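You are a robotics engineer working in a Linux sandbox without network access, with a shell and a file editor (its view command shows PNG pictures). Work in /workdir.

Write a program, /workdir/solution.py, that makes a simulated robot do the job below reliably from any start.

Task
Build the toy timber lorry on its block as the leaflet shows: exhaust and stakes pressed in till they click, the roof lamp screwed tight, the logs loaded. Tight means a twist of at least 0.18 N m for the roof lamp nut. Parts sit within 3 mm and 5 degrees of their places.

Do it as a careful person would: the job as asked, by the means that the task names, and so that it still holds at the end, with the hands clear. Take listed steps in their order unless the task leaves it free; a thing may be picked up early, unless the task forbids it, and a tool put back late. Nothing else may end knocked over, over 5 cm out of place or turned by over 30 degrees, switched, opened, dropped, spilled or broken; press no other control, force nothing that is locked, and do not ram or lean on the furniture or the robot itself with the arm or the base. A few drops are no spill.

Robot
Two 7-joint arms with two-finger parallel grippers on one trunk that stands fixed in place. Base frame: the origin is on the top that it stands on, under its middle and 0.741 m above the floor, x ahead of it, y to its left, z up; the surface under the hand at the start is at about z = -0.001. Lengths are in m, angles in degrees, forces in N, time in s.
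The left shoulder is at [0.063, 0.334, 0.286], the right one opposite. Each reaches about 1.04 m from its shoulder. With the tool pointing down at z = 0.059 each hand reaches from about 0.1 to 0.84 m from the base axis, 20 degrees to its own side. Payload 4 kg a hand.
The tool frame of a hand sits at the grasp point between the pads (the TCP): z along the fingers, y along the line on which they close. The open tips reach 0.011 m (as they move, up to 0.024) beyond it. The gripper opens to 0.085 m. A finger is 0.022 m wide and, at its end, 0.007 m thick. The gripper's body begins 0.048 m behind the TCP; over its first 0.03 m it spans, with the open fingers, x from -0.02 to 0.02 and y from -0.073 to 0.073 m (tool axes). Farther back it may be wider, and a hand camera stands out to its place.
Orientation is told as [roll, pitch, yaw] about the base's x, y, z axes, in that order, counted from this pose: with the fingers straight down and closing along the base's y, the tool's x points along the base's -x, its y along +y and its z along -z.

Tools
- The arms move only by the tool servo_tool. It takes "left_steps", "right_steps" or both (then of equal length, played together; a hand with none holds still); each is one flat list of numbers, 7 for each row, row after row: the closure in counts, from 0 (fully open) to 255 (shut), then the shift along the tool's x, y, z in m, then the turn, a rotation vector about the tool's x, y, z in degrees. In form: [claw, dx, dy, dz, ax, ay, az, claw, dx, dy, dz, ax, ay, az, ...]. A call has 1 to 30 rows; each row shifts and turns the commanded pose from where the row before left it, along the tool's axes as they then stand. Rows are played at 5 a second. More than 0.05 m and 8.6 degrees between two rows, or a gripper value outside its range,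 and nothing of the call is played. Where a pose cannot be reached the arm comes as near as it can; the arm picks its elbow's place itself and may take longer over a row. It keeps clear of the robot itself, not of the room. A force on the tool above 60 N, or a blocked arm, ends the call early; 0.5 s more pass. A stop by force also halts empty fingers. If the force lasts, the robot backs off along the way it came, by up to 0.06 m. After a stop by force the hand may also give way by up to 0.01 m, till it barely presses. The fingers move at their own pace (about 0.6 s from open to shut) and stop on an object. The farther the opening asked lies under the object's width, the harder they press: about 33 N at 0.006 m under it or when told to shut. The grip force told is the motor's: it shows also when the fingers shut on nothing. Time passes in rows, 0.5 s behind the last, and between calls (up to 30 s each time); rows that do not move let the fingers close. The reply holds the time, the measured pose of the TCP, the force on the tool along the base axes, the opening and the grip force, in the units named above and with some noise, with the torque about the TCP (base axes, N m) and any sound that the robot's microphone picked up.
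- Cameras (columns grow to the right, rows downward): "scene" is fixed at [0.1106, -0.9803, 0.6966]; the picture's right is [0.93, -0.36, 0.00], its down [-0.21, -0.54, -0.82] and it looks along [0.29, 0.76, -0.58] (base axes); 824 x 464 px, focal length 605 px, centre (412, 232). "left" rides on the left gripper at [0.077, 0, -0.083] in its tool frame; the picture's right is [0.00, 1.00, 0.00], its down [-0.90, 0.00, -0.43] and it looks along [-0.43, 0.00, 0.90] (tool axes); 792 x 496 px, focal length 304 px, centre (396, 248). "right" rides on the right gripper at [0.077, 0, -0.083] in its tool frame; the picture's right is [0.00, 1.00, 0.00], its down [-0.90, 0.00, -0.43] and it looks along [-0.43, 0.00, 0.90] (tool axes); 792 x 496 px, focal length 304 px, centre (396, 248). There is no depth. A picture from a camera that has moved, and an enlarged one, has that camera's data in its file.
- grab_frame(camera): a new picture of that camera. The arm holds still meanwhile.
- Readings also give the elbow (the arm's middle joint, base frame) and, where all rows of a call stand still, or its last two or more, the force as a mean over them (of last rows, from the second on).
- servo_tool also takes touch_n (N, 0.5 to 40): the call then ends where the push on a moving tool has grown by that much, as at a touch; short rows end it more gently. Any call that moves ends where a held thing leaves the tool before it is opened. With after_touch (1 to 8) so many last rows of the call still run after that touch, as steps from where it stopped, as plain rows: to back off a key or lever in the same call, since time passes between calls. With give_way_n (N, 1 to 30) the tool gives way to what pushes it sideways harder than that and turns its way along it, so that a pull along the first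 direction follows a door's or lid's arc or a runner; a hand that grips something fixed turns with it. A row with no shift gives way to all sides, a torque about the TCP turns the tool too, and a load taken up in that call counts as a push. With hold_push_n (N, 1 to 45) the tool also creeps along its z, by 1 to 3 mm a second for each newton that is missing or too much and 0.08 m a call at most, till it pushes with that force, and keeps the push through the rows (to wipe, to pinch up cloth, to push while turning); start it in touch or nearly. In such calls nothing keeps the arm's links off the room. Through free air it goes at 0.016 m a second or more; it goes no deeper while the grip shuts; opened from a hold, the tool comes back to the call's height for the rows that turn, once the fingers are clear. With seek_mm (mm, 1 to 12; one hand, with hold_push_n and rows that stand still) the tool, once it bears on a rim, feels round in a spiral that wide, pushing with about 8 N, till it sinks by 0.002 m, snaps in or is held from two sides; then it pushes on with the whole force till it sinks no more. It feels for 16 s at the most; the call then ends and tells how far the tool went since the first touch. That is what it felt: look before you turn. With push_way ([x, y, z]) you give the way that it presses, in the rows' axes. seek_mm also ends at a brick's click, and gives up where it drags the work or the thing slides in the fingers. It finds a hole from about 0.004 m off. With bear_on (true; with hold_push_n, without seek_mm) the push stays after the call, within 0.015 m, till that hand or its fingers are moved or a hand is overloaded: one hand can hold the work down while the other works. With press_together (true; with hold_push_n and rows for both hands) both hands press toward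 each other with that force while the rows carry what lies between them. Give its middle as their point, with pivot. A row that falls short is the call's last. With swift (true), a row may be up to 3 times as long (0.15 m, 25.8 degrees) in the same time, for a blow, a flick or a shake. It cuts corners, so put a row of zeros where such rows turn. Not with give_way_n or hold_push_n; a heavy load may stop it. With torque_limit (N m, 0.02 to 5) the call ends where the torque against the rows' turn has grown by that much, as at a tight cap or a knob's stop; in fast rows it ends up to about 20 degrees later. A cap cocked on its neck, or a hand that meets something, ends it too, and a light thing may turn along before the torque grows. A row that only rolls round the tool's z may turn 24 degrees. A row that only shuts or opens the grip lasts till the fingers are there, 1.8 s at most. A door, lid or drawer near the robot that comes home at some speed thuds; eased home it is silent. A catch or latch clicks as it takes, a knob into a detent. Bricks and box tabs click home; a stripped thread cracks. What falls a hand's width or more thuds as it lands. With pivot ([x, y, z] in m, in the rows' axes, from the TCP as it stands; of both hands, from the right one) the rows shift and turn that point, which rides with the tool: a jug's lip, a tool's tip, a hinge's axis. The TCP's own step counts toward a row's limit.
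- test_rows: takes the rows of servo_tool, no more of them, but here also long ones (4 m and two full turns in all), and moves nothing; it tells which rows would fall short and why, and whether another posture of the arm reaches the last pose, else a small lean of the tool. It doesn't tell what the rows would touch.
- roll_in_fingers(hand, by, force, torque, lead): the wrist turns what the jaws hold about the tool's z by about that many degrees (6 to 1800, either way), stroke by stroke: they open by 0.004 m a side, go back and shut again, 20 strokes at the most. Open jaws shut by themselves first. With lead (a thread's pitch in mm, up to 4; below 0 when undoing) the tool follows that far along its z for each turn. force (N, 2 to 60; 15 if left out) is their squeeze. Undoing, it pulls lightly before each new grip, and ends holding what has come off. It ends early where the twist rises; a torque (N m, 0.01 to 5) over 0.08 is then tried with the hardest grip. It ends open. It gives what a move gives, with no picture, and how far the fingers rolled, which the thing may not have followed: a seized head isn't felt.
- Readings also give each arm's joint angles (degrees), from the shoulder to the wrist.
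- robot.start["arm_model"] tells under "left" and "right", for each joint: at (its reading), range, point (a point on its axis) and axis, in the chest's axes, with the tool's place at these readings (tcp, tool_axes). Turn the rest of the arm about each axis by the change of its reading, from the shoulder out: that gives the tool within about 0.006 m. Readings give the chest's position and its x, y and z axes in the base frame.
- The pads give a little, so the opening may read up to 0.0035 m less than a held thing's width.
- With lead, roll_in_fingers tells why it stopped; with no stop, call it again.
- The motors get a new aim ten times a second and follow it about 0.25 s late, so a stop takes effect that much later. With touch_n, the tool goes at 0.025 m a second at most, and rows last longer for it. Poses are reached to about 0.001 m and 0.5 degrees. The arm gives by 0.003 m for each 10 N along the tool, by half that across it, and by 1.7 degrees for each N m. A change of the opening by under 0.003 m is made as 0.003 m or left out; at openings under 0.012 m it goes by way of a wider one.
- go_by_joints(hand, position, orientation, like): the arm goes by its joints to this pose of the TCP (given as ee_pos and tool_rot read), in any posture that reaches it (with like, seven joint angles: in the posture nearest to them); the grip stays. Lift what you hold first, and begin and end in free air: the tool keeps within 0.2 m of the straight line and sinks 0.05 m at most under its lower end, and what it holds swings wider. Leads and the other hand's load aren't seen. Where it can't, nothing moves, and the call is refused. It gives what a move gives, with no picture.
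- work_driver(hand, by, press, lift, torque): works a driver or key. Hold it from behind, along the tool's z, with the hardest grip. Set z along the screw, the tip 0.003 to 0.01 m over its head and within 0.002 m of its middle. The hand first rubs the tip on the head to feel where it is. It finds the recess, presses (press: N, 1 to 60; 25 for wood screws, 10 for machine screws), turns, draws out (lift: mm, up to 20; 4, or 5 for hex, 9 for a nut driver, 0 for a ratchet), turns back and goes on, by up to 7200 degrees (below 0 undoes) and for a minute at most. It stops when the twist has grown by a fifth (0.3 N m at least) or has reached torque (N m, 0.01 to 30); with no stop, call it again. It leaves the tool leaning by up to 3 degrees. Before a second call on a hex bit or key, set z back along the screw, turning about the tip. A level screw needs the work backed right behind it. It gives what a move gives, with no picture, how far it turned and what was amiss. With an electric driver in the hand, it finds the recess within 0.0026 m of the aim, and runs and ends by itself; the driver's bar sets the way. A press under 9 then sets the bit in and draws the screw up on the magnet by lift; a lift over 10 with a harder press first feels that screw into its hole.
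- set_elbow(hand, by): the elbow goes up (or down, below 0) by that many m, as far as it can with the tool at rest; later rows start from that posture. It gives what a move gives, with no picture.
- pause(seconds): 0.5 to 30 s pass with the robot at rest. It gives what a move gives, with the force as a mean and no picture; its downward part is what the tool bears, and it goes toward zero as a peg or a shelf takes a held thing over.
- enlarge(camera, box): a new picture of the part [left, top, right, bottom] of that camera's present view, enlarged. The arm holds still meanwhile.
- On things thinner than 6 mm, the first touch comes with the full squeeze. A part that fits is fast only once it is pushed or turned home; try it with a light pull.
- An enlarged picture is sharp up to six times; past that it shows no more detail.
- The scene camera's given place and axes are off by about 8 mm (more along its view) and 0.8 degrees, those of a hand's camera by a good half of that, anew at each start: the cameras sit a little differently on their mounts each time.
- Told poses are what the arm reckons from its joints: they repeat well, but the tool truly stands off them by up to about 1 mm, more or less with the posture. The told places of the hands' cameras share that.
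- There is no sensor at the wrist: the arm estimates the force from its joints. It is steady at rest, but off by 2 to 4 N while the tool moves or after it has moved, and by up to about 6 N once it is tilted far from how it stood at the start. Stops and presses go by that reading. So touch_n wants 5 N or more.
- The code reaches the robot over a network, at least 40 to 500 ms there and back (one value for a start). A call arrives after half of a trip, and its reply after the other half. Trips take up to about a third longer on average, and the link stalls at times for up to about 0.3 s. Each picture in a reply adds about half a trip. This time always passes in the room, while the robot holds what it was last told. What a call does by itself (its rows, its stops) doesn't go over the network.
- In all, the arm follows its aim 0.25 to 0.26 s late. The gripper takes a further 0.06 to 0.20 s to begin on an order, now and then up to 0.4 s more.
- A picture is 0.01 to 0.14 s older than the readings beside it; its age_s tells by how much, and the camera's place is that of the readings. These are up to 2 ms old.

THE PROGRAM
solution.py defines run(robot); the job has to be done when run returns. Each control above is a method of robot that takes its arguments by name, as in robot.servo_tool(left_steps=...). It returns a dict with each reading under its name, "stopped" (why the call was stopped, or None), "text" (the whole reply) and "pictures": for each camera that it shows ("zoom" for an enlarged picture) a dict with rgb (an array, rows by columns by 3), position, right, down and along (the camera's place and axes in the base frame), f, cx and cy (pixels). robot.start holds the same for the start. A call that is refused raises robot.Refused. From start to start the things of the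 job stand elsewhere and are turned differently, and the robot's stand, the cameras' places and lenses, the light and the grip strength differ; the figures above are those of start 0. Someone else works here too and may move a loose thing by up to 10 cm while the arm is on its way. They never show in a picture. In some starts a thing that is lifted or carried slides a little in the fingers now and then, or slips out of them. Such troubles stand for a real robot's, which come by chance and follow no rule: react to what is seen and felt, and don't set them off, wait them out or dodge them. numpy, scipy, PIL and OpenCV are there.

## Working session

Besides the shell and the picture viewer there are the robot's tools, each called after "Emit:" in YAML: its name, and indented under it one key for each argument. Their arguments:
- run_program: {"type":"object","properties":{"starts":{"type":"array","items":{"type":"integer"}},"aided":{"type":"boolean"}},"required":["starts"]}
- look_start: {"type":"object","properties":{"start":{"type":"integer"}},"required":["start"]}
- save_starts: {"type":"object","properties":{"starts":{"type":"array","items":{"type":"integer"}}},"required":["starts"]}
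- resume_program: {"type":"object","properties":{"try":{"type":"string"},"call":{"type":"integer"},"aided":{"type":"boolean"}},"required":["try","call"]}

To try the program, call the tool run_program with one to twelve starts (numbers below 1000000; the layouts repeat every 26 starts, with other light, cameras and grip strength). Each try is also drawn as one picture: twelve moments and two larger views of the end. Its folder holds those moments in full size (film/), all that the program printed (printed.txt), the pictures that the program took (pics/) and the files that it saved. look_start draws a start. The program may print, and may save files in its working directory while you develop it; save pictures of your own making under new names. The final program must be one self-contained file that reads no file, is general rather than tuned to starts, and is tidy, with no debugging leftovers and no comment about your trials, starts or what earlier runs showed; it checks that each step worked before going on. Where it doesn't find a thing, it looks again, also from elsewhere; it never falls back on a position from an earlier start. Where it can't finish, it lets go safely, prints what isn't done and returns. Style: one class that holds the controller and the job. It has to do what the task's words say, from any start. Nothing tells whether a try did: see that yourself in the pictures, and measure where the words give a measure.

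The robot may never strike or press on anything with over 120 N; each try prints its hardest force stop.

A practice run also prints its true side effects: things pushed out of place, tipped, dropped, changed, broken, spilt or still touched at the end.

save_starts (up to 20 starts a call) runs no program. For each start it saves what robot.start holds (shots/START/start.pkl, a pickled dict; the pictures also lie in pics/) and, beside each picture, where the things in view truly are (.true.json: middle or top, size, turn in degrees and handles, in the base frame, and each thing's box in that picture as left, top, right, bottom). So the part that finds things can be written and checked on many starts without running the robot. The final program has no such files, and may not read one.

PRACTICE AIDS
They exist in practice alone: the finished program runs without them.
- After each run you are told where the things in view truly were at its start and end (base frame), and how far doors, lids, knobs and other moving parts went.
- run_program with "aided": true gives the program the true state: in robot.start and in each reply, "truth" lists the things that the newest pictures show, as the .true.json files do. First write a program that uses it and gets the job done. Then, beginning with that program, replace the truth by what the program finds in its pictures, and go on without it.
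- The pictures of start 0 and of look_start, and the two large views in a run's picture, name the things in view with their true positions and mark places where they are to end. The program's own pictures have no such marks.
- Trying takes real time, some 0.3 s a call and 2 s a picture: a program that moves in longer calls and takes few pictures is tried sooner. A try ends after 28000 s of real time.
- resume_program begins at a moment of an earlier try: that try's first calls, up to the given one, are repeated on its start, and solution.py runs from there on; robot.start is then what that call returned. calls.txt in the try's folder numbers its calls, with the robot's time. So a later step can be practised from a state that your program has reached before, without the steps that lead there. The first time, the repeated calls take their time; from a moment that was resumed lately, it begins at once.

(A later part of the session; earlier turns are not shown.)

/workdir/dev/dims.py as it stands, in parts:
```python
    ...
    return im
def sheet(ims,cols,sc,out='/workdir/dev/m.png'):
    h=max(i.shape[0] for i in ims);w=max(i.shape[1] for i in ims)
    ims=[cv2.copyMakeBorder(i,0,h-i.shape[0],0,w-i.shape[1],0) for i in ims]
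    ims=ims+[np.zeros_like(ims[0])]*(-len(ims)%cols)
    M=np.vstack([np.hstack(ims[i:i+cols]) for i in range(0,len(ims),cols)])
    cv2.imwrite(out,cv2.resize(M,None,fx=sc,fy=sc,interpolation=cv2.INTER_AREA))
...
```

Emit:
run_program:
  starts: [100,101,102,103,104,105,106,107,108,109,110,111]

```text
start 100: the program ran to its end; ended at 1611 s after 770 calls; force stops 0; side effects: none; picture: runs/034_start100/film.png
truly, at the start (base frame, m): building block middle [0.314, -0.008, 0.024], turned -84.0 degrees; lorry underframe middle [0.433, 0.005, 0.054], turned -84.0 degrees; lorry wheel set middle [0.09, 0.201, 0.017], turned 86.0 degrees; lorry wheel set middle [0.231, 0.337, 0.027], turned 172.0 degrees; lorry wheel set middle [0.327, 0.4, 0.027], turned 86.0 degrees; lorry deck middle [0.154, -0.012, 0.013], turned 109.0 degrees; lorry bonnet middle [0.468, 0.343, 0.015], turned -173.0 degrees; lorry cab middle [0.34, 0.21, 0.031], turned -116.0 degrees; toy log middle [0.497, -0.277, 0.012], turned -95.0 degrees; toy log middle [0.385, -0.335, 0.013], turned -60.0 degrees; toy log middle [0.418, -0.16, 0.012], turned -176.0 degrees; roof lamp nut middle [0.451, 0.195, 0.016], turned -8.0 degrees; yellow log stake middle [0.255, -0.2, 0.031], turned -84.0 degrees; yellow log stake middle [0.26, -0.244, 0.031], turned -84.0 degrees; yellow log stake middle [0.264, -0.288, 0.031], turned -84.0 degrees; yellow log stake middle [0.269, -0.332, 0.031], turned -84.0 degrees
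truly, at the end (base frame, m): building block middle [0.314, -0.008, 0.024], turned -84.0 degrees; lorry underframe middle [0.314, -0.008, 0.084], turned -84.0 degrees; lorry wheel set middle [0.305, 0.063, 0.049], turned 97.0 degrees; lorry wheel set middle [0.317, -0.038, 0.049], turned -83.0 degrees; lorry wheel set middle [0.322, -0.09, 0.049], turned -84.0 degrees; lorry deck middle [0.313, -0.008, 0.067], turned -84.0 degrees; lorry bonnet middle [0.303, 0.088, 0.082], turned -84.0 degrees; lorry cab middle [0.309, 0.037, 0.095], turned -84.0 degrees; toy log middle [0.311, -0.067, 0.076], turned 96.0 degrees; toy log middle [0.319, -0.065, 0.09], turned 96.0 degrees; toy log middle [0.328, -0.064, 0.076], turned 95.0 degrees; roof lamp nut middle [0.308, 0.042, 0.134], turned 121.0 degrees; yellow log stake middle [0.338, -0.026, 0.083], turned -4.0 degrees; yellow log stake middle [0.293, -0.031, 0.083], turned -11.0 degrees; yellow log stake middle [0.346, -0.099, 0.083], turned 176.0 degrees; yellow log stake middle [0.301, -0.104, 0.083], turned 169.0 degrees
The lorry is built and loaded.

start 101: the program ran to its end; ended at 1277 s after 662 calls; force stops 0; side effects: none; picture: runs/034_start101/film.png
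truly, at the start (base frame, m): building block middle [0.323, 0.054, 0.024], turned -94.0 degrees; lorry underframe middle [0.439, 0.078, 0.054], turned 76.0 degrees; lorry wheel set middle [0.257, 0.248, 0.028], turned -94.0 degrees; lorry wheel set middle [0.405, 0.292, 0.028], turned 19.0 degrees; lorry wheel set middle [0.422, 0.436, 0.027], turned 34.0 degrees; lorry deck middle [0.216, 0.062, 0.015], turned -94.0 degrees; lorry bonnet middle [0.243, 0.498, 0.015], turned -82.0 degrees; lorry cab middle [0.164, 0.389, 0.027], turned 143.0 degrees; toy log middle [0.118, -0.037, 0.003], turned -103.0 degrees; toy log middle [0.428, -0.207, 0.013], turned -158.0 degrees; toy log middle [0.265, -0.308, 0.013], turned -18.0 degrees; roof lamp nut middle [0.584, 0.413, 0.007], turned 121.0 degrees; yellow log stake middle [0.229, -0.125, 0.032], turned -94.0 degrees; yellow log stake middle [0.225, -0.168, 0.032], turned -94.0 degrees; yellow log stake middle [0.222, -0.212, 0.032], turned -94.0 degrees; yellow log stake middle [0.219, -0.256, 0.032], turned -94.0 degrees
truly, at the end (base frame, m): building block middle [0.323, 0.054, 0.024], turned -94.0 degrees; lorry underframe middle [0.323, 0.054, 0.084], turned -94.0 degrees; lorry wheel set middle [0.329, 0.125, 0.05], turned -94.0 degrees; lorry wheel set middle [0.322, 0.024, 0.05], turned 86.0 degrees; lorry wheel set middle [0.318, -0.028, 0.05], turned 87.0 degrees; lorry deck middle [0.324, 0.054, 0.067], turned -94.0 degrees; lorry bonnet middle [0.33, 0.15, 0.083], turned -94.0 degrees; lorry cab middle [0.327, 0.1, 0.096], turned -94.0 degrees; toy log middle [0.328, -0.003, 0.077], turned -94.0 degrees; toy log middle [0.311, -0.001, 0.077], turned 86.0 degrees; toy log middle [0.32, -0.002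, 0.09], turned 86.0 degrees; roof lamp nut middle [0.327, 0.104, 0.135], turned 104.0 degrees; yellow log stake middle [0.345, 0.033, 0.084], turned 34.0 degrees; yellow log stake middle [0.299, 0.036, 0.084], turned -175.0 degrees; yellow log stake middle [0.34, -0.041, 0.084], turned -44.0 degrees; yellow log stake middle [0.294, -0.038, 0.084], turned 46.0 degrees
The lorry is built and loaded.

start 102: the program ran to its end; ended at 1275 s after 668 calls; force stops 0; side effects: none; picture: runs/034_start102/film.png
truly, at the start (base frame, m): building block middle [0.332, 0.032, 0.022], turned -91.0 degrees; lorry underframe middle [0.444, 0.008, 0.052], turned -99.0 degrees; lorry wheel set middle [0.126, 0.032, 0.016], turned -79.0 degrees; lorry wheel set middle [0.179, 0.294, 0.021], turned -157.0 degrees; lorry wheel set middle [0.31, 0.44, 0.026], turned 87.0 degrees; lorry deck middle [0.225, 0.034, 0.013], turned -91.0 degrees; lorry bonnet middle [0.343, 0.249, 0.017], turned -124.0 degrees; lorry cab middle [0.111, 0.175, 0.02], turned -138.0 degrees; toy log middle [0.151, -0.123, 0.007], turned -162.0 degrees; toy log middle [0.186, -0.237, 0.011], turned -57.0 degrees; toy log middle [0.378, -0.341, 0.011], turned -84.0 degrees; roof lamp nut middle [0.509, 0.305, 0.015], turned -2.0 degrees; yellow log stake middle [0.249, -0.152, 0.03], turned -91.0 degrees; yellow log stake middle [0.249, -0.196, 0.03], turned -91.0 degrees; yellow log stake middle [0.248, -0.24, 0.03], turned -91.0 degrees; yellow log stake middle [0.248, -0.284, 0.03], turned -91.0 degrees
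truly, at the end (base frame, m): building block middle [0.332, 0.033, 0.022], turned -91.0 degrees; lorry underframe middle [0.332, 0.033, 0.082], turned -91.0 degrees; lorry wheel set middle [0.332, 0.105, 0.048], turned -91.0 degrees; lorry wheel set middle [0.331, 0.003, 0.048], turned -90.0 degrees; lorry wheel set middle [0.331, -0.049, 0.048], turned 90.0 degrees; lorry deck middle [0.332, 0.033, 0.065], turned -91.0 degrees; lorry bonnet middle [0.333, 0.13, 0.081], turned -91.0 degrees; lorry cab middle [0.332, 0.079, 0.094], turned -91.0 degrees; toy log middle [0.34, -0.024, 0.075], turned 89.0 degrees; toy log middle [0.323, -0.025, 0.075], turned 89.0 degrees; toy log middle [0.331, -0.024, 0.089], turned -91.0 degrees; roof lamp nut middle [0.332, 0.083, 0.133], turned -160.0 degrees; yellow log stake middle [0.354, 0.013, 0.082], turned -140.0 degrees; yellow log stake middle [0.308, 0.014, 0.082], turned 5.0 degrees; yellow log stake middle [0.353, -0.061, 0.082], turned -141.0 degrees; yellow log stake middle [0.307, -0.06, 0.082], turned 36.0 degrees
The lorry is built and loaded.

start 103: the program ran to its end; ended at 1278 s after 640 calls; force stops 0; side effects: none; picture: runs/034_start103/film.png
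truly, at the start (base frame, m): building block middle [0.339, -0.033, 0.029], turned -102.0 degrees; lorry underframe middle [0.457, -0.057, 0.059], turned -102.0 degrees; lorry wheel set middle [0.175, 0.135, 0.023], turned 144.0 degrees; lorry wheel set middle [0.331, 0.331, 0.033], turned -13.0 degrees; lorry wheel set middle [0.191, 0.246, 0.023], turned 78.0 degrees; lorry deck middle [0.235, -0.012, 0.02], turned -102.0 degrees; lorry bonnet middle [0.608, 0.186, 0.014], turned -43.0 degrees; lorry cab middle [0.463, 0.171, 0.037], turned 16.0 degrees; toy log middle [0.323, -0.4, 0.018], turned 147.0 degrees; toy log middle [0.413, -0.24, 0.018], turned 124.0 degrees; toy log middle [0.119, -0.192, 0.008], turned 107.0 degrees; roof lamp nut middle [0.441, 0.374, 0.022], turned 17.0 degrees; yellow log stake middle [0.224, -0.198, 0.037], turned -102.0 degrees; yellow log stake middle [0.215, -0.241, 0.037], turned -102.0 degrees; yellow log stake middle [0.206, -0.284, 0.037], turned -102.0 degrees; yellow log stake middle [0.198, -0.328, 0.037], turned -102.0 degrees
truly, at the end (base frame, m): building block middle [0.34, -0.033, 0.029], turned -102.0 degrees; lorry underframe middle [0.34, -0.033, 0.089], turned -102.0 degrees; lorry wheel set middle [0.354, 0.038, 0.055], turned -102.0 degrees; lorry wheel set middle [0.322, -0.113, 0.055], turned 78.0 degrees; lorry wheel set middle [0.333, -0.063, 0.055], turned 78.0 degrees; lorry deck middle [0.34, -0.033, 0.072], turned -102.0 degrees; lorry bonnet middle [0.36, 0.062, 0.088], turned -102.0 degrees; lorry cab middle [0.349, 0.012, 0.101], turned -102.0 degrees; toy log middle [0.327, -0.089, 0.096], turned -102.0 degrees; toy log middle [0.336, -0.089, 0.082], turned -102.0 degrees; toy log middle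 [0.32, -0.086, 0.082], turned 78.0 degrees; roof lamp nut middle [0.35, 0.016, 0.14], turned 120.0 degrees; yellow log stake middle [0.358, -0.057, 0.089], turned 175.0 degrees; yellow log stake middle [0.313, -0.047, 0.089], turned 152.0 degrees; yellow log stake middle [0.342, -0.129, 0.089], turned -112.0 degrees; yellow log stake middle [0.297, -0.12, 0.089], turned -161.0 degrees
The lorry is built and loaded.

start 104: the program ran to its end; ended at 3410 s after 1297 calls; force stops 0; side effects: tlorry axle0 on the floor; picture: runs/034_start104/film.png
truly, at the start (base frame, m): building block middle [0.346, -0.104, 0.029], turned 91.0 degrees; lorry underframe middle [0.488, -0.075, 0.059], turned -82.0 degrees; lorry wheel set middle [0.607, 0.366, 0.022], turned 43.0 degrees; lorry wheel set middle [0.18, 0.099, 0.028], turned -56.0 degrees; lorry wheel set middle [0.403, 0.329, 0.028], turned -8.0 degrees; lorry deck middle [0.197, -0.305, 0.01], turned 88.0 degrees; lorry bonnet middle [0.142, 0.196, 0.013], turned -77.0 degrees; lorry cab middle [0.308, 0.321, 0.036], turned -63.0 degrees; toy log middle [0.398, -0.34, 0.017], turned -82.0 degrees; toy log middle [0.56, -0.275, 0.017], turned 78.0 degrees; toy log middle [0.407, -0.486, 0.017], turned -83.0 degrees; roof lamp nut middle [0.375, 0.144, 0.021], turned -66.0 degrees; yellow log stake middle [0.316, -0.286, 0.036], turned -82.0 degrees; yellow log stake middle [0.322, -0.329, 0.036], turned -82.0 degrees; yellow log stake middle [0.328, -0.373, 0.036], turned -82.0 degrees; yellow log stake middle [0.334, -0.416, 0.036], turned -82.0 degrees
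truly, at the end (base frame, m): building block middle [0.346, -0.104, 0.029], turned 91.0 degrees; lorry underframe middle [0.346, -0.104, 0.089], turned 90.0 degrees; lorry wheel set middle [0.827, 0.498, -0.718], turned 169.0 degrees; lorry wheel set middle [0.345, -0.175, 0.054], turned -90.0 degrees; lorry wheel set middle [0.346, -0.074, 0.054], turned -90.0 degrees; lorry deck middle [0.197, -0.305, 0.01], turned 88.0 degrees; lorry bonnet middle [0.142, 0.196, 0.013], turned -77.0 degrees; lorry cab middle [0.308, 0.321, 0.036], turned -63.0 degrees; toy log middle [0.398, -0.34, 0.017], turned -82.0 degrees; toy log middle [0.56, -0.275, 0.017], turned 78.0 degrees; toy log middle [0.407, -0.486, 0.017], turned -83.0 degrees; roof lamp nut middle [0.375, 0.144, 0.021], turned -66.0 degrees; yellow log stake middle [0.316, -0.286, 0.036], turned -82.0 degrees; yellow log stake middle [0.322, -0.329, 0.036], turned -82.0 degrees; yellow log stake middle [0.328, -0.373, 0.036], turned -82.0 degrees; yellow log stake middle [0.334, -0.416, 0.036], turned -82.0 degrees
Not done: wheel set (the wheel set is nowhere to be seen), deck, exhaust, bonnet, cab, nut, stake, stake, stake, stake, log, log, log

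start 105: the program ran to its end; ended at 1433 s after 683 calls; force stops 0; side effects: none; picture: runs/034_start105/film.png
truly, at the start (base frame, m): building block middle [0.375, -0.015, 0.022], turned 92.0 degrees; lorry underframe middle [0.507, 0.066, 0.052], turned -101.0 degrees; lorry wheel set middle [0.167, 0.107, 0.016], turned 38.0 degrees; lorry wheel set middle [0.184, 0.208, 0.016], turned -96.0 degrees; lorry wheel set middle [0.386, 0.308, 0.026], turned -6.0 degrees; lorry deck middle [0.256, 0.028, 0.013], turned -97.0 degrees; lorry bonnet middle [0.616, 0.347, 0.007], turned -111.0 degrees; lorry cab middle [0.357, 0.449, 0.028], turned 76.0 degrees; toy log middle [0.361, -0.368, 0.011], turned 33.0 degrees; toy log middle [0.157, -0.138, 0.001], turned 70.0 degrees; toy log middle [0.48, -0.309, 0.011], turned 113.0 degrees; roof lamp nut middle [0.478, 0.268, 0.015], turned -139.0 degrees; yellow log stake middle [0.262, -0.159, 0.03], turned -97.0 degrees; yellow log stake middle [0.257, -0.203, 0.03], turned -97.0 degrees; yellow log stake middle [0.252, -0.247, 0.03], turned -97.0 degrees; exhaust stack middle [0.533, 0.298, 0.043], turned -97.0 degrees
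truly, at the end (base frame, m): building block middle [0.376, -0.015, 0.022], turned 92.0 degrees; lorry underframe middle [0.376, -0.015, 0.082], turned 92.0 degrees; lorry wheel set middle [0.378, -0.087, 0.048], turned 92.0 degrees; lorry wheel set middle [0.375, 0.015, 0.048], turned 92.0 degrees; lorry wheel set middle [0.374, 0.067, 0.048], turned -88.0 degrees; lorry deck middle [0.376, -0.015, 0.065], turned 92.0 degrees; lorry bonnet middle [0.379, -0.112, 0.081], turned 92.0 degrees; lorry cab middle [0.377, -0.061, 0.094], turned 91.0 degrees; toy log middle [0.374, 0.041, 0.089], turned -88.0 degrees; toy log middle [0.366, 0.041, 0.075], turned -88.0 degrees; toy log middle [0.383, 0.04, 0.075], turned -88.0 degrees; roof lamp nut middle [0.377, -0.065, 0.133], turned 150.0 degrees; yellow log stake middle [0.353, 0.004, 0.082], turned -147.0 degrees; yellow log stake middle [0.399, 0.005, 0.082], turned 161.0 degrees; yellow log stake middle [0.35, 0.078, 0.082], turned 171.0 degrees; yellow log stake middle [0.396, 0.079, 0.082], turned 92.0 degrees
The lorry is built and loaded.

start 106: the program ran to its end; ended at 1760 s after 762 calls; force stops 0; side effects: none; picture: runs/034_start106/film.png
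truly, at the start (base frame, m): building block middle [0.329, -0.007, 0.023], turned -92.0 degrees; lorry underframe middle [0.434, -0.012, 0.053], turned 82.0 degrees; lorry wheel set middle [0.371, 0.177, 0.027], turned -50.0 degrees; lorry wheel set middle [0.412, 0.382, 0.027], turned -86.0 degrees; lorry wheel set middle [0.208, 0.341, 0.027], turned -174.0 degrees; lorry deck middle [0.222, -0.004, 0.014], turned -92.0 degrees; lorry bonnet middle [0.161, 0.169, 0.013], turned 12.0 degrees; lorry cab middle [0.476, 0.216, 0.031], turned -73.0 degrees; toy log middle [0.379, -0.381, 0.012], turned -33.0 degrees; toy log middle [0.122, -0.049, 0.002], turned 52.0 degrees; toy log middle [0.499, -0.291, 0.012], turned -130.0 degrees; roof lamp nut middle [0.267, 0.382, 0.016], turned -30.0 degrees; yellow log stake middle [0.244, -0.189, 0.031], turned -92.0 degrees; yellow log stake middle [0.243, -0.233, 0.031], turned -92.0 degrees; yellow log stake middle [0.242, -0.277, 0.031], turned -92.0 degrees; yellow log stake middle [0.24, -0.321, 0.031], turned -92.0 degrees
truly, at the end (base frame, m): building block middle [0.33, -0.007, 0.023], turned -92.0 degrees; lorry underframe middle [0.33, -0.007, 0.083], turned -91.0 degrees; lorry wheel set middle [0.332, 0.065, 0.049], turned -91.0 degrees; lorry wheel set middle [0.329, -0.09, 0.049], turned -91.0 degrees; lorry wheel set middle [0.329, -0.038, 0.049], turned -91.0 degrees; lorry deck middle [0.33, -0.008, 0.066], turned -91.0 degrees; lorry cab middle [0.331, 0.038, 0.095], turned -92.0 degrees; toy log middle [0.329, -0.064, 0.09], turned 89.0 degrees; toy log middle [0.337, -0.064, 0.076], turned -92.0 degrees; toy log middle [0.32, -0.065, 0.076], turned -91.0 degrees; roof lamp nut middle [0.331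, 0.043, 0.134], turned 47.0 degrees; yellow log stake middle [0.353, -0.028, 0.083], turned -61.0 degrees; yellow log stake middle [0.307, -0.027, 0.083], turned -31.0 degrees; yellow log stake middle [0.351, -0.102, 0.083], turned 169.0 degrees; yellow log stake middle [0.305, -0.101, 0.083], turned -81.0 degrees; exhaust stack middle [0.349, 0.001, 0.096], turned -160.0 degrees
The lorry is built and loaded.

start 107: the program ran to its end; ended at 1496 s after 641 calls; force stops 0; side effects: none; picture: runs/034_start107/film.png
truly, at the start (base frame, m): building block middle [0.355, 0.157, 0.024], turned -101.0 degrees; lorry underframe middle [0.473, 0.135, 0.054], turned -101.0 degrees; lorry wheel set middle [0.402, 0.336, 0.027], turned 97.0 degrees; lorry wheel set middle [0.443, 0.447, 0.027], turned 178.0 degrees; lorry wheel set middle [0.624, 0.415, 0.017], turned -37.0 degrees; lorry deck middle [0.25, 0.178, 0.015], turned -101.0 degrees; lorry bonnet middle [0.231, 0.413, 0.014], turned -2.0 degrees; lorry cab middle [0.537, 0.506, 0.031], turned -28.0 degrees; toy log middle [0.466, -0.105, 0.012], turned 78.0 degrees; toy log middle [0.348, -0.036, 0.012], turned -119.0 degrees; toy log middle [0.159, -0.16, 0.012], turned -72.0 degrees; roof lamp nut middle [0.321, 0.478, 0.016], turned -135.0 degrees; yellow log stake middle [0.241, -0.009, 0.031], turned -101.0 degrees; yellow log stake middle [0.233, -0.052, 0.031], turned -101.0 degrees; yellow log stake middle [0.225, -0.096, 0.031], turned -101.0 degrees; yellow log stake middle [0.217, -0.139, 0.031], turned -101.0 degrees
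truly, at the end (base frame, m): building block middle [0.355, 0.157, 0.024], turned -101.0 degrees; lorry underframe middle [0.355, 0.157, 0.084], turned -101.0 degrees; lorry wheel set middle [0.369, 0.228, 0.049], turned 80.0 degrees; lorry wheel set middle [0.349, 0.128, 0.049], turned 79.0 degrees; lorry wheel set middle [0.339, 0.076, 0.049], turned -101.0 degrees; lorry deck middle [0.327, -0.215, 0.013], turned -11.0 degrees; lorry bonnet middle [0.231, 0.413, 0.014], turned -2.0 degrees; lorry cab middle [0.537, 0.506, 0.031], turned -28.0 degrees; toy log middle [0.466, -0.105, 0.012], turned 78.0 degrees; toy log middle [0.348, -0.036, 0.012], turned -119.0 degrees; toy log middle [0.159, -0.16, 0.012], turned -72.0 degrees; roof lamp nut middle [0.321, 0.478, 0.016], turned -135.0 degrees; yellow log stake middle [0.241, -0.009, 0.031], turned -101.0 degrees; yellow log stake middle [0.233, -0.052, 0.031], turned -101.0 degrees; yellow log stake middle [0.225, -0.096, 0.031], turned -101.0 degrees; yellow log stake middle [0.217, -0.139, 0.031], turned -101.0 degrees
Not done: deck (the deck slipped out), exhaust, bonnet, cab, nut, stake, stake, stake, stake, log, log, log

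start 108: the program ran to its end; ended at 1367 s after 691 calls; force stops 0; side effects: none; picture: runs/034_start108/film.png
truly, at the start (base frame, m): building block middle [0.351, -0.181, 0.024], turned -75.0 degrees; lorry underframe middle [0.467, -0.151, 0.054], turned -75.0 degrees; lorry wheel set middle [0.15, -0.094, 0.023], turned -80.0 degrees; lorry wheel set middle [0.164, 0.043, 0.023], turned -73.0 degrees; lorry wheel set middle [0.261, 0.233, 0.023], turned 81.0 degrees; lorry deck middle [0.193, -0.281, 0.013], turned -100.0 degrees; lorry bonnet middle [0.38, 0.196, 0.019], turned -140.0 degrees; lorry cab middle [0.125, 0.212, 0.028], turned -79.0 degrees; toy log middle [0.368, -0.588, 0.013], turned -111.0 degrees; toy log middle [0.242, -0.481, 0.003], turned 90.0 degrees; toy log middle [0.475, -0.51, 0.013], turned -13.0 degrees; roof lamp nut middle [0.424, 0.031, 0.017], turned -162.0 degrees; yellow log stake middle [0.321, -0.381, 0.032], turned -75.0 degrees; yellow log stake middle [0.332, -0.423, 0.032], turned -75.0 degrees; yellow log stake middle [0.343, -0.466, 0.032], turned -75.0 degrees; yellow log stake middle [0.355, -0.508, 0.032], turned -75.0 degrees
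truly, at the end (base frame, m): building block middle [0.351, -0.182, 0.024], turned -75.0 degrees; lorry underframe middle [0.351, -0.182, 0.084], turned -75.0 degrees; lorry wheel set middle [0.332, -0.112, 0.05], turned -75.0 degrees; lorry wheel set middle [0.359, -0.211, 0.05], turned -75.0 degrees; lorry wheel set middle [0.373, -0.261, 0.05], turned 105.0 degrees; lorry deck middle [0.351, -0.182, 0.067], turned -75.0 degrees; lorry bonnet middle [0.325, -0.088, 0.083], turned -75.0 degrees; lorry cab middle [0.339, -0.138, 0.096], turned -75.0 degrees; toy log middle [0.358, -0.241, 0.077], turned -75.0 degrees; toy log middle [0.374, -0.235, 0.077], turned -76.0 degrees; toy log middle [0.366, -0.239, 0.091], turned 105.0 degrees; roof lamp nut middle [0.338, -0.133, 0.135], turned -136.0 degrees; yellow log stake middle [0.378, -0.195, 0.084], turned -105.0 degrees; yellow log stake middle [0.334, -0.207, 0.084], turned 76.0 degrees; yellow log stake middle [0.398, -0.266, 0.084], turned -95.0 degrees; yellow log stake middle [0.353, -0.278, 0.084], turned -135.0 degrees
The lorry is built and loaded.

start 109: the program ran to its end; ended at 1431 s after 729 calls; force stops 0; side effects: none; picture: runs/034_start109/film.png
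truly, at the start (base frame, m): building block middle [0.313, 0.008, 0.029], turned -90.0 degrees; lorry underframe middle [0.454, 0.102, 0.059], turned 102.0 degrees; lorry wheel set middle [0.064, 0.228, 0.023], turned 144.0 degrees; lorry wheel set middle [0.35, 0.196, 0.033], turned 153.0 degrees; lorry wheel set middle [0.2, 0.435, 0.028], turned 154.0 degrees; lorry deck middle [0.146, -0.12, 0.017], turned 91.0 degrees; lorry bonnet middle [0.352, 0.394, 0.024], turned 124.0 degrees; lorry cab middle [0.599, 0.278, 0.027], turned 151.0 degrees; toy log middle [0.167, -0.371, 0.018], turned 91.0 degrees; toy log middle [0.346, -0.37, 0.018], turned 57.0 degrees; toy log middle [0.467, -0.22, 0.018], turned 74.0 degrees; roof lamp nut middle [0.285, 0.44, 0.017], turned 23.0 degrees; yellow log stake middle [0.232, -0.265, 0.037], turned -90.0 degrees; yellow log stake middle [0.232, -0.309, 0.037], turned -90.0 degrees; exhaust stack middle [0.45, 0.308, 0.05], turned -90.0 degrees; timber lorry leaflet middle [0.627, -0.021, 0.132], turned -88.0 degrees
truly, at the end (base frame, m): building block middle [0.313, 0.008, 0.029], turned -90.0 degrees; lorry underframe middle [0.313, 0.008, 0.089], turned -90.0 degrees; lorry wheel set middle [0.312, -0.022, 0.054], turned 90.0 degrees; lorry wheel set middle [0.313, 0.081, 0.054], turned 90.0 degrees; lorry wheel set middle [0.311, -0.074, 0.054], turned 90.0 degrees; lorry deck middle [0.312, 0.009, 0.072], turned -90.0 degrees; lorry bonnet middle [0.313, 0.105, 0.088], turned -90.0 degrees; lorry cab middle [0.313, 0.054, 0.101], turned -90.0 degrees; toy log middle [0.312, -0.048, 0.095], turned 90.0 degrees; toy log middle [0.304, -0.049, 0.082], turned 90.0 degrees; toy log middle [0.321, -0.049, 0.082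], turned 90.0 degrees; roof lamp nut middle [0.313, 0.058, 0.14], turned -98.0 degrees; yellow log stake middle [0.335, -0.011, 0.089], turned 77.0 degrees; yellow log stake middle [0.289, -0.011, 0.089], turned 29.0 degrees; yellow log stake middle [0.335, -0.085, 0.089], turned -117.0 degrees; yellow log stake middle [0.289, -0.085, 0.089], turned -74.0 degrees
The lorry is built and loaded.

start 110: the program ran to its end; ended at 1569 s after 725 calls; force stops 0; side effects: none; picture: runs/034_start110/film.png
truly, at the start (base frame, m): building block middle [0.28, -0.163, 0.025], turned -73.0 degrees; lorry underframe middle [0.394, -0.127, 0.055], turned -73.0 degrees; lorry wheel set middle [0.182, 0.184, 0.028], turned 151.0 degrees; lorry wheel set middle [0.216, 0.102, 0.028], turned -70.0 degrees; lorry wheel set middle [0.038, 0.186, 0.023], turned -101.0 degrees; lorry deck middle [0.15, -0.266, 0.015], turned 100.0 degrees; lorry bonnet middle [0.31, 0.04, 0.019], turned -7.0 degrees; lorry cab middle [0.434, 0.165, 0.022], turned 114.0 degrees; toy log middle [0.37, -0.533, 0.013], turned -10.0 degrees; toy log middle [0.254, -0.571, 0.013], turned -90.0 degrees; toy log middle [0.482, -0.377, 0.014], turned 97.0 degrees; roof lamp nut middle [0.382, 0.192, 0.01], turned -84.0 degrees; yellow log stake middle [0.258, -0.364, 0.032], turned -73.0 degrees; yellow log stake middle [0.272, -0.406, 0.032], turned -73.0 degrees; yellow log stake middle [0.285, -0.448, 0.032], turned -73.0 degrees; yellow log stake middle [0.298, -0.49, 0.032], turned -73.0 degrees
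truly, at the end (base frame, m): building block middle [0.28, -0.163, 0.025], turned -73.0 degrees; lorry underframe middle [0.28, -0.164, 0.085], turned -72.0 degrees; lorry wheel set middle [0.29, -0.192, 0.05], turned 108.0 degrees; lorry wheel set middle [0.259, -0.095, 0.05], turned -72.0 degrees; lorry wheel set middle [0.305, -0.242, 0.05], turned -72.0 degrees; lorry deck middle [0.281, -0.164, 0.068], turned -73.0 degrees; lorry bonnet middle [0.252, -0.072, 0.083], turned -73.0 degrees; lorry cab middle [0.267, -0.12, 0.096], turned -72.0 degrees; toy log middle [0.29, -0.221, 0.077], turned 108.0 degrees; toy log middle [0.298, -0.219, 0.091], turned 108.0 degrees; toy log middle [0.307, -0.216, 0.077], turned -73.0 degrees; roof lamp nut middle [0.265, -0.116, 0.135], turned -64.0 degrees; yellow log stake middle [0.309, -0.176, 0.084], turned -173.0 degrees; yellow log stake middle [0.265, -0.19, 0.084], turned -84.0 degrees; yellow log stake middle [0.331, -0.247, 0.084], turned -33.0 degrees; yellow log stake middle [0.287, -0.26, 0.084], turned -23.0 degrees
The lorry is built and loaded.

start 111: the program ran to its end; ended at 1749 s after 789 calls; force stops 0; side effects: none; picture: runs/034_start111/film.png
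truly, at the start (base frame, m): building block middle [0.539, -0.094, 0.023], turned 166.0 degrees; lorry underframe middle [0.517, 0.011, 0.053], turned -10.0 degrees; lorry wheel set middle [0.163, -0.23, 0.022], turned -32.0 degrees; lorry wheel set middle [0.139, 0.061, 0.027], turned 10.0 degrees; lorry wheel set middle [0.072, -0.173, 0.022], turned -37.0 degrees; lorry deck middle [0.461, -0.295, 0.01], turned 3.0 degrees; lorry bonnet middle [0.253, -0.004, 0.018], turned -112.0 degrees; lorry cab middle [0.168, -0.047, 0.031], turned 99.0 degrees; toy log middle [0.731, -0.386, 0.002], turned -144.0 degrees; toy log middle [0.865, -0.129, 0.012], turned -51.0 degrees; toy log middle [0.753, -0.12, 0.012], turned 78.0 degrees; yellow log stake middle [0.663, -0.219, 0.031], turned -10.0 degrees; yellow log stake middle [0.707, -0.227, 0.031], turned -10.0 degrees; yellow log stake middle [0.75, -0.235, 0.031], turned -10.0 degrees; yellow log stake middle [0.793, -0.243, 0.031], turned -10.0 degrees; exhaust stack middle [0.225, 0.082, 0.044], turned -10.0 degrees
truly, at the end (base frame, m): building block middle [0.539, -0.094, 0.023], turned 166.0 degrees; lorry underframe middle [0.539, -0.093, 0.083], turned 166.0 degrees; lorry wheel set middle [0.459, -0.074, 0.049], turned -14.0 degrees; lorry wheel set middle [0.609, -0.111, 0.049], turned -14.0 degrees; lorry wheel set middle [0.51, -0.086, 0.049], turned 166.0 degrees; lorry deck middle [0.539, -0.094, 0.066], turned 166.0 degrees; lorry bonnet middle [0.633, -0.117, 0.082], turned 166.0 degrees; lorry cab middle [0.583, -0.105, 0.095], turned 166.0 degrees; toy log middle [0.483, -0.079, 0.09], turned 166.0 degrees; toy log middle [0.486, -0.071, 0.076], turned -14.0 degrees; toy log middle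 [0.482, -0.088, 0.076], turned -14.0 degrees; roof lamp nut middle [0.587, -0.106, 0.134], turned -16.0 degrees; yellow log stake middle [0.514, -0.111, 0.083], turned 60.0 degrees; yellow log stake middle [0.525, -0.066, 0.083], turned -11.0 degrees; yellow log stake middle [0.442, -0.093, 0.083], turned -55.0 degrees; yellow log stake middle [0.454, -0.048, 0.083], turned 164.0 degrees
The lorry is built and loaded.
```

View /workdir/runs/034_start107/film.png

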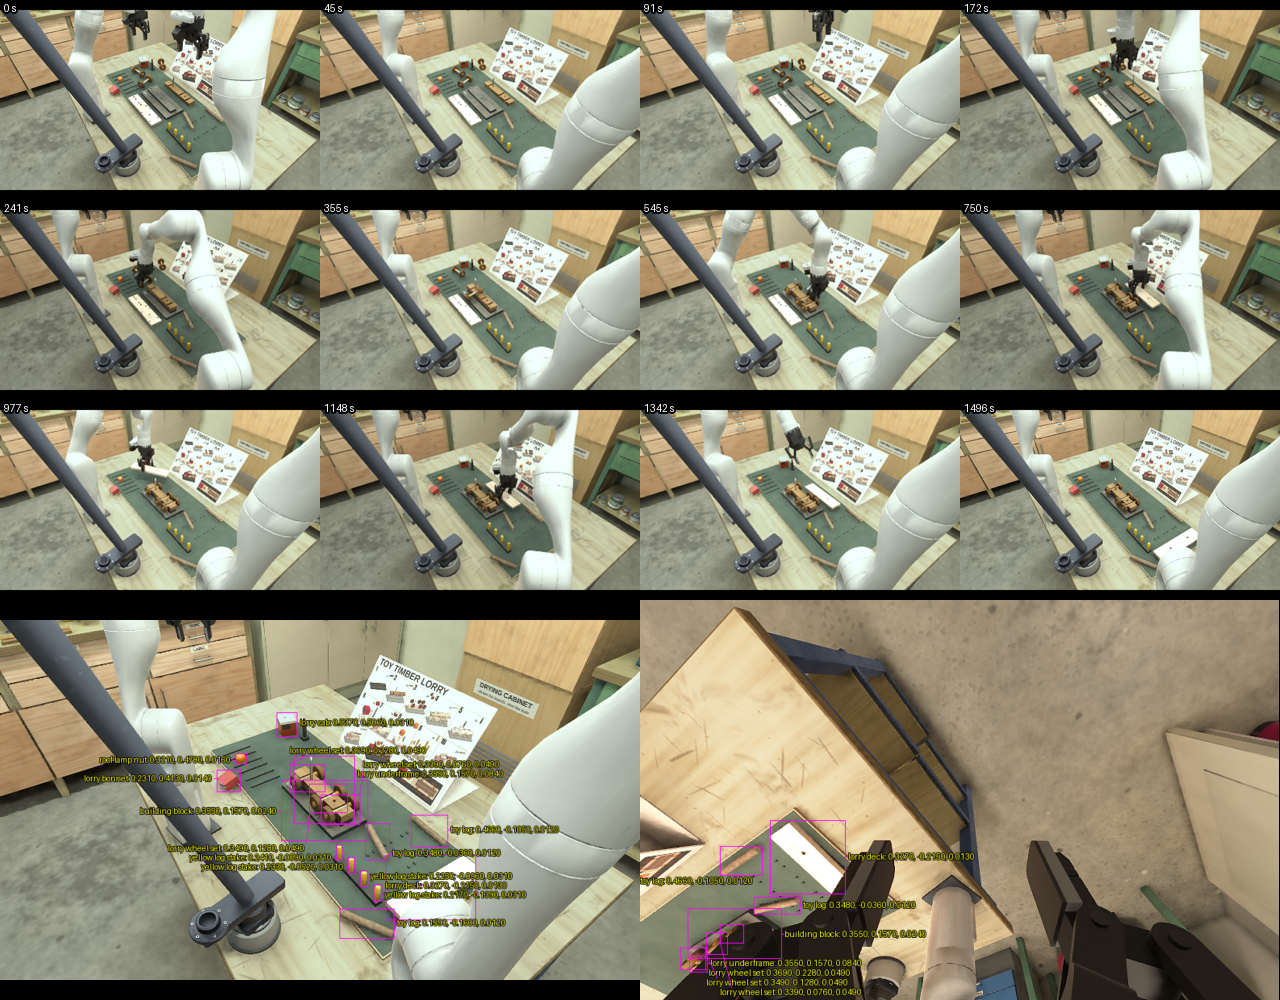

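View /workdir/runs/034_start104/film.png

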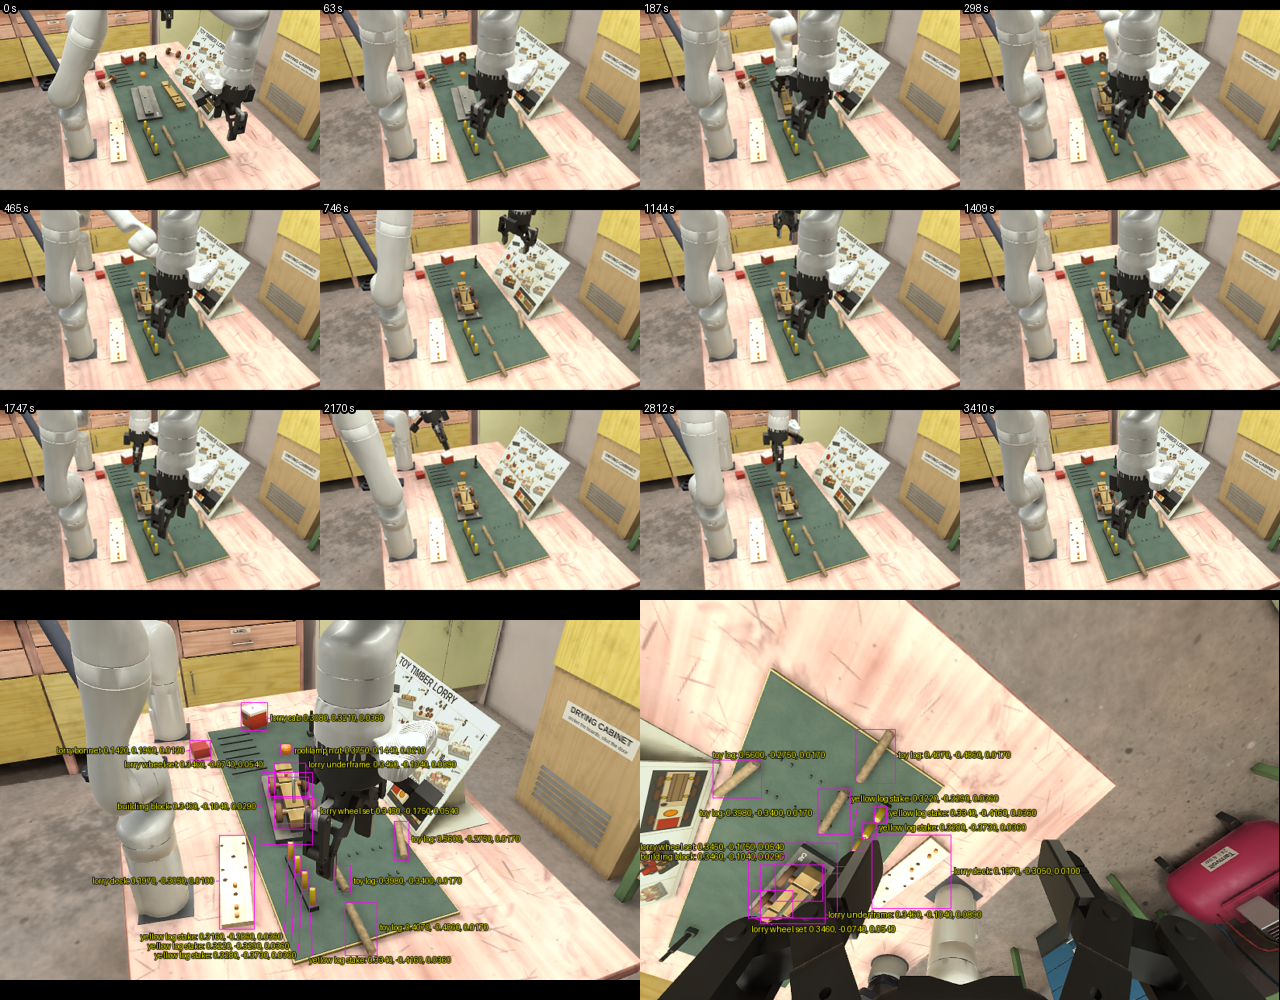

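```bash
cd /workdir/runs; ls 034_start107 | head; sed -n 150,156p 034_start107/calls.txt | cut -c1-300; ls 034_start107/pics | head -5; ls 034_start107/pics | wc -l
```

```text
calls.txt
film
film.png
pics
printed.txt
solution.py
150 399.7 s servo_tool
151 401.7 s servo_tool
152 403.3 s pause
153 403.8 s enlarge
154 405.6 s servo_tool
155 406.9 s servo_tool
156 412.1 s servo_tool
000_left.json
000_left.png
000_right.json
000_right.png
000_scene.json
208
```

```bash
cd /workdir/runs/034_start104; awk '$2>330 && $2<520' calls.txt | tr '\n' ';' | sed 's/ s servo_tool/S/g; s/ s enlarge/E/g; s/ s pause/P/g'; echo; ls pics | grep png | sed -n 1,70p | tr '\n' ' '; cat pics/$(ls pics | grep json | sed -n 40p)
```

```text
156 331.4S;157 332.3S;158 333.5P;159 333.7E;160 336.0S;161 337.1S;162 338.3P;163 338.4E;164 339.7S;165 340.7S;166 345.4S;167 346.7S;168 348.1S;169 349.5S;170 350.7P;171 351.1E;172 352.7S;173 357.9S;174 359.2P;175 359.3E;176 361.9S;177 362.7S;178 364.0P;179 364.1E;180 365.7S;181 368.1S;182 369.5S;183 370.5S;184 372.0S;185 373.4S;186 375.2S;187 377.4S;188 378.6S;189 380.5S;190 381.7P;191 381.9E;192 386.4S;193 393.1S;194 397.1S;195 398.4P;196 398.5E;197 401.6 s set_elbow;198 406.9S;199 408.1P;200 408.2E;201 416.7S;202 419.3S;203 423.1S;204 424.7S;205 425.9P;206 426.1E;207 441.0S;208 442.2P;209 442.4E;210 446.1S;211 447.4P;212 447.5E;213 452.2S;214 453.4P;215 453.6E;216 457.0S;217 458.3P;218 458.4E;219 462.7S;220 463.7S;221 465.0P;222 465.1E;223 467.1S;224 468.4P;225 468.5E;226 477.3S;227 479.3S;228 486.0S;229 489.4S;230 490.7P;231 490.8E;232 498.9S;233 503.1S;234 507.6S;235 508.8P;236 508.9E;237 517.2S;238 518.4P;239 518.6E;
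000_left.png 000_right.png 000_scene.png 007_zoom.png 015_zoom.png 020_zoom.png 027_zoom.png 031_zoom.png 035_zoom.png 038_zoom.png 048_zoom.png 053_zoom.png 057_zoom.png 067_zoom.png 071_zoom.png 082_zoom.png 087_zoom.png 093_zoom.png 098_zoom.png 1000_zoom.png 1003_zoom.png 1006_zoom.png 1011_zoom.png 1014_zoom.png 1018_zoom.png 1025_zoom.png 1033_zoom.png 1036_zoom.png 103_zoom.png 1040_zoom.png 1044_zoom.png 1047_zoom.png 1051_zoom.png 1054_zoom.png 1060_zoom.png 1063_zoom.png 1066_zoom.png 1070_zoom.png 1074_zoom.png 1078_zoom.png 107_zoom.png 1081_zoom.png 1087_zoom.png 1090_zoom.png 1093_zoom.png 1096_zoom.png 1101_zoom.png 1104_zoom.png 1108_zoom.png 1115_zoom.png 1121_zoom.png 1124_zoom.png 1128_zoom.png 1137_zoom.png 1140_zoom.png 1144_zoom.png 1147_zoom.png 1153_zoom.png 1158_zoom.png 1163_zoom.png 1167_zoom.png 1171_zoom.png 1174_zoom.png 1178_zoom.png 1182_zoom.png 1185_zoom.png 1189_zoom.png 1192_zoom.png 1198_zoom.png 1201_zoom.png {"position": [0.1742, -0.1023, 0.3779], "right": [-0.0016, 1.0, -0.0014], "down": [0.7017, 0.0022, 0.7124], "along": [0.7124, 0.0002, -0.7017], "f": 538.1, "cx": 396.0, "cy": 438.4, "age_s": 0.04}
```

```bash
cd /workdir; cat > dev/sheet.py <<'E'
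import sys,cv2,numpy as np
# sheet.py RUN cols scale n n n ...
run,cols,sc=sys.argv[1],int(sys.argv[2]),float(sys.argv[3])
ims=[]
for n in sys.argv[4:]:
    im=cv2.imread('/workdir/runs/%s/pics/%03d_zoom.png'%(run,int(n)))
    im=cv2.resize(im,(int(792*sc),int(496*sc)),interpolation=cv2.INTER_AREA)
    cv2.putText(im,n,(4,16),0,0.6,(0,255,255),2); ims.append(im)
while len(ims)%cols: ims.append(ims[0]*0)
cv2.imwrite('/workdir/dev/m.png',np.vstack([np.hstack(ims[i:i+cols]) for i in range(0,len(ims),cols)]))
E
python dev/sheet.py 034_start104 3 0.55 171 175 179 191 196 200
```

```text
[ WARN:0@0.007] global loadsave.cpp:275 findDecoder imread_('/workdir/runs/034_start104/pics/171_zoom.png'): can't open/read file: check file path/integrity
Traceback (most recent call last):
  File "/workdir/dev/sheet.py", line 7, in <module>
    im=cv2.resize(im,(int(792*sc),int(496*sc)),interpolation=cv2.INTER_AREA)
cv2.error: OpenCV(4.12.0) /io/opencv/modules/imgproc/src/resize.cpp:4208: error: (-215:Assertion failed) !ssize.empty() in function 'resize'
```

View /workdir/dev/m.png

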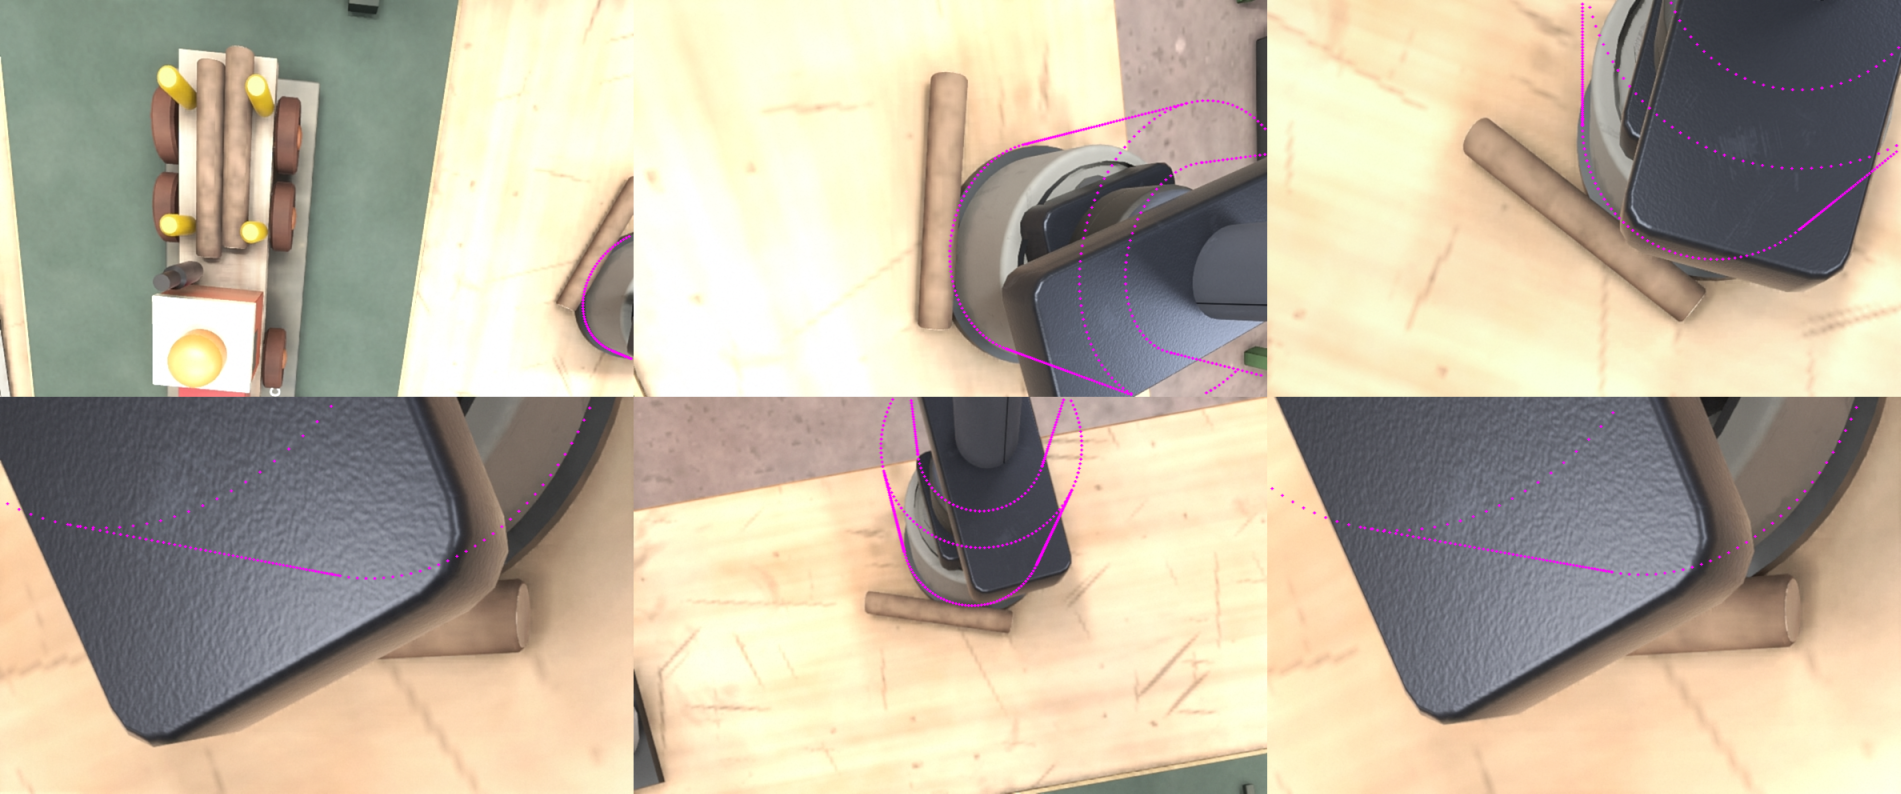

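```bash
cd /workdir; cat > dev/sheet.py <<'E'
import sys,cv2,numpy as np,os
# sheet.py RUN cols scale firstcall lastcall
run,cols,sc,c0,c1=sys.argv[1],int(sys.argv[2]),float(sys.argv[3]),int(sys.argv[4]),int(sys.argv[5])
d='/workdir/runs/%s/'%run
calls=[l.split() for l in open(d+'calls.txt') if 'enlarge' in l]
pics=sorted([f for f in os.listdir(d+'pics') if f.endswith('zoom.png')],key=lambda f:int(f.split('_')[0]))
ims=[]
for c,p in zip(calls,pics):
    if c0<=int(c[0])<=c1:
        im=cv2.resize(cv2.imread(d+'pics/'+p),(int(792*sc),int(496*sc)),interpolation=cv2.INTER_AREA)
        cv2.putText(im,c[0]+' '+c[1]+'s '+p[:-9],(4,16),0,0.55,(0,255,255),2); ims.append(im)
while len(ims)%cols: ims.append(ims[0]*0)
cv2.imwrite('/workdir/dev/m.png',np.vstack([np.hstack(ims[i:i+cols]) for i in range(0,len(ims),cols)]))
print(len(calls),len(pics),len(ims))
E
python dev/sheet.py 034_start104 3 0.55 171 200
```

```text
308 308 6
```

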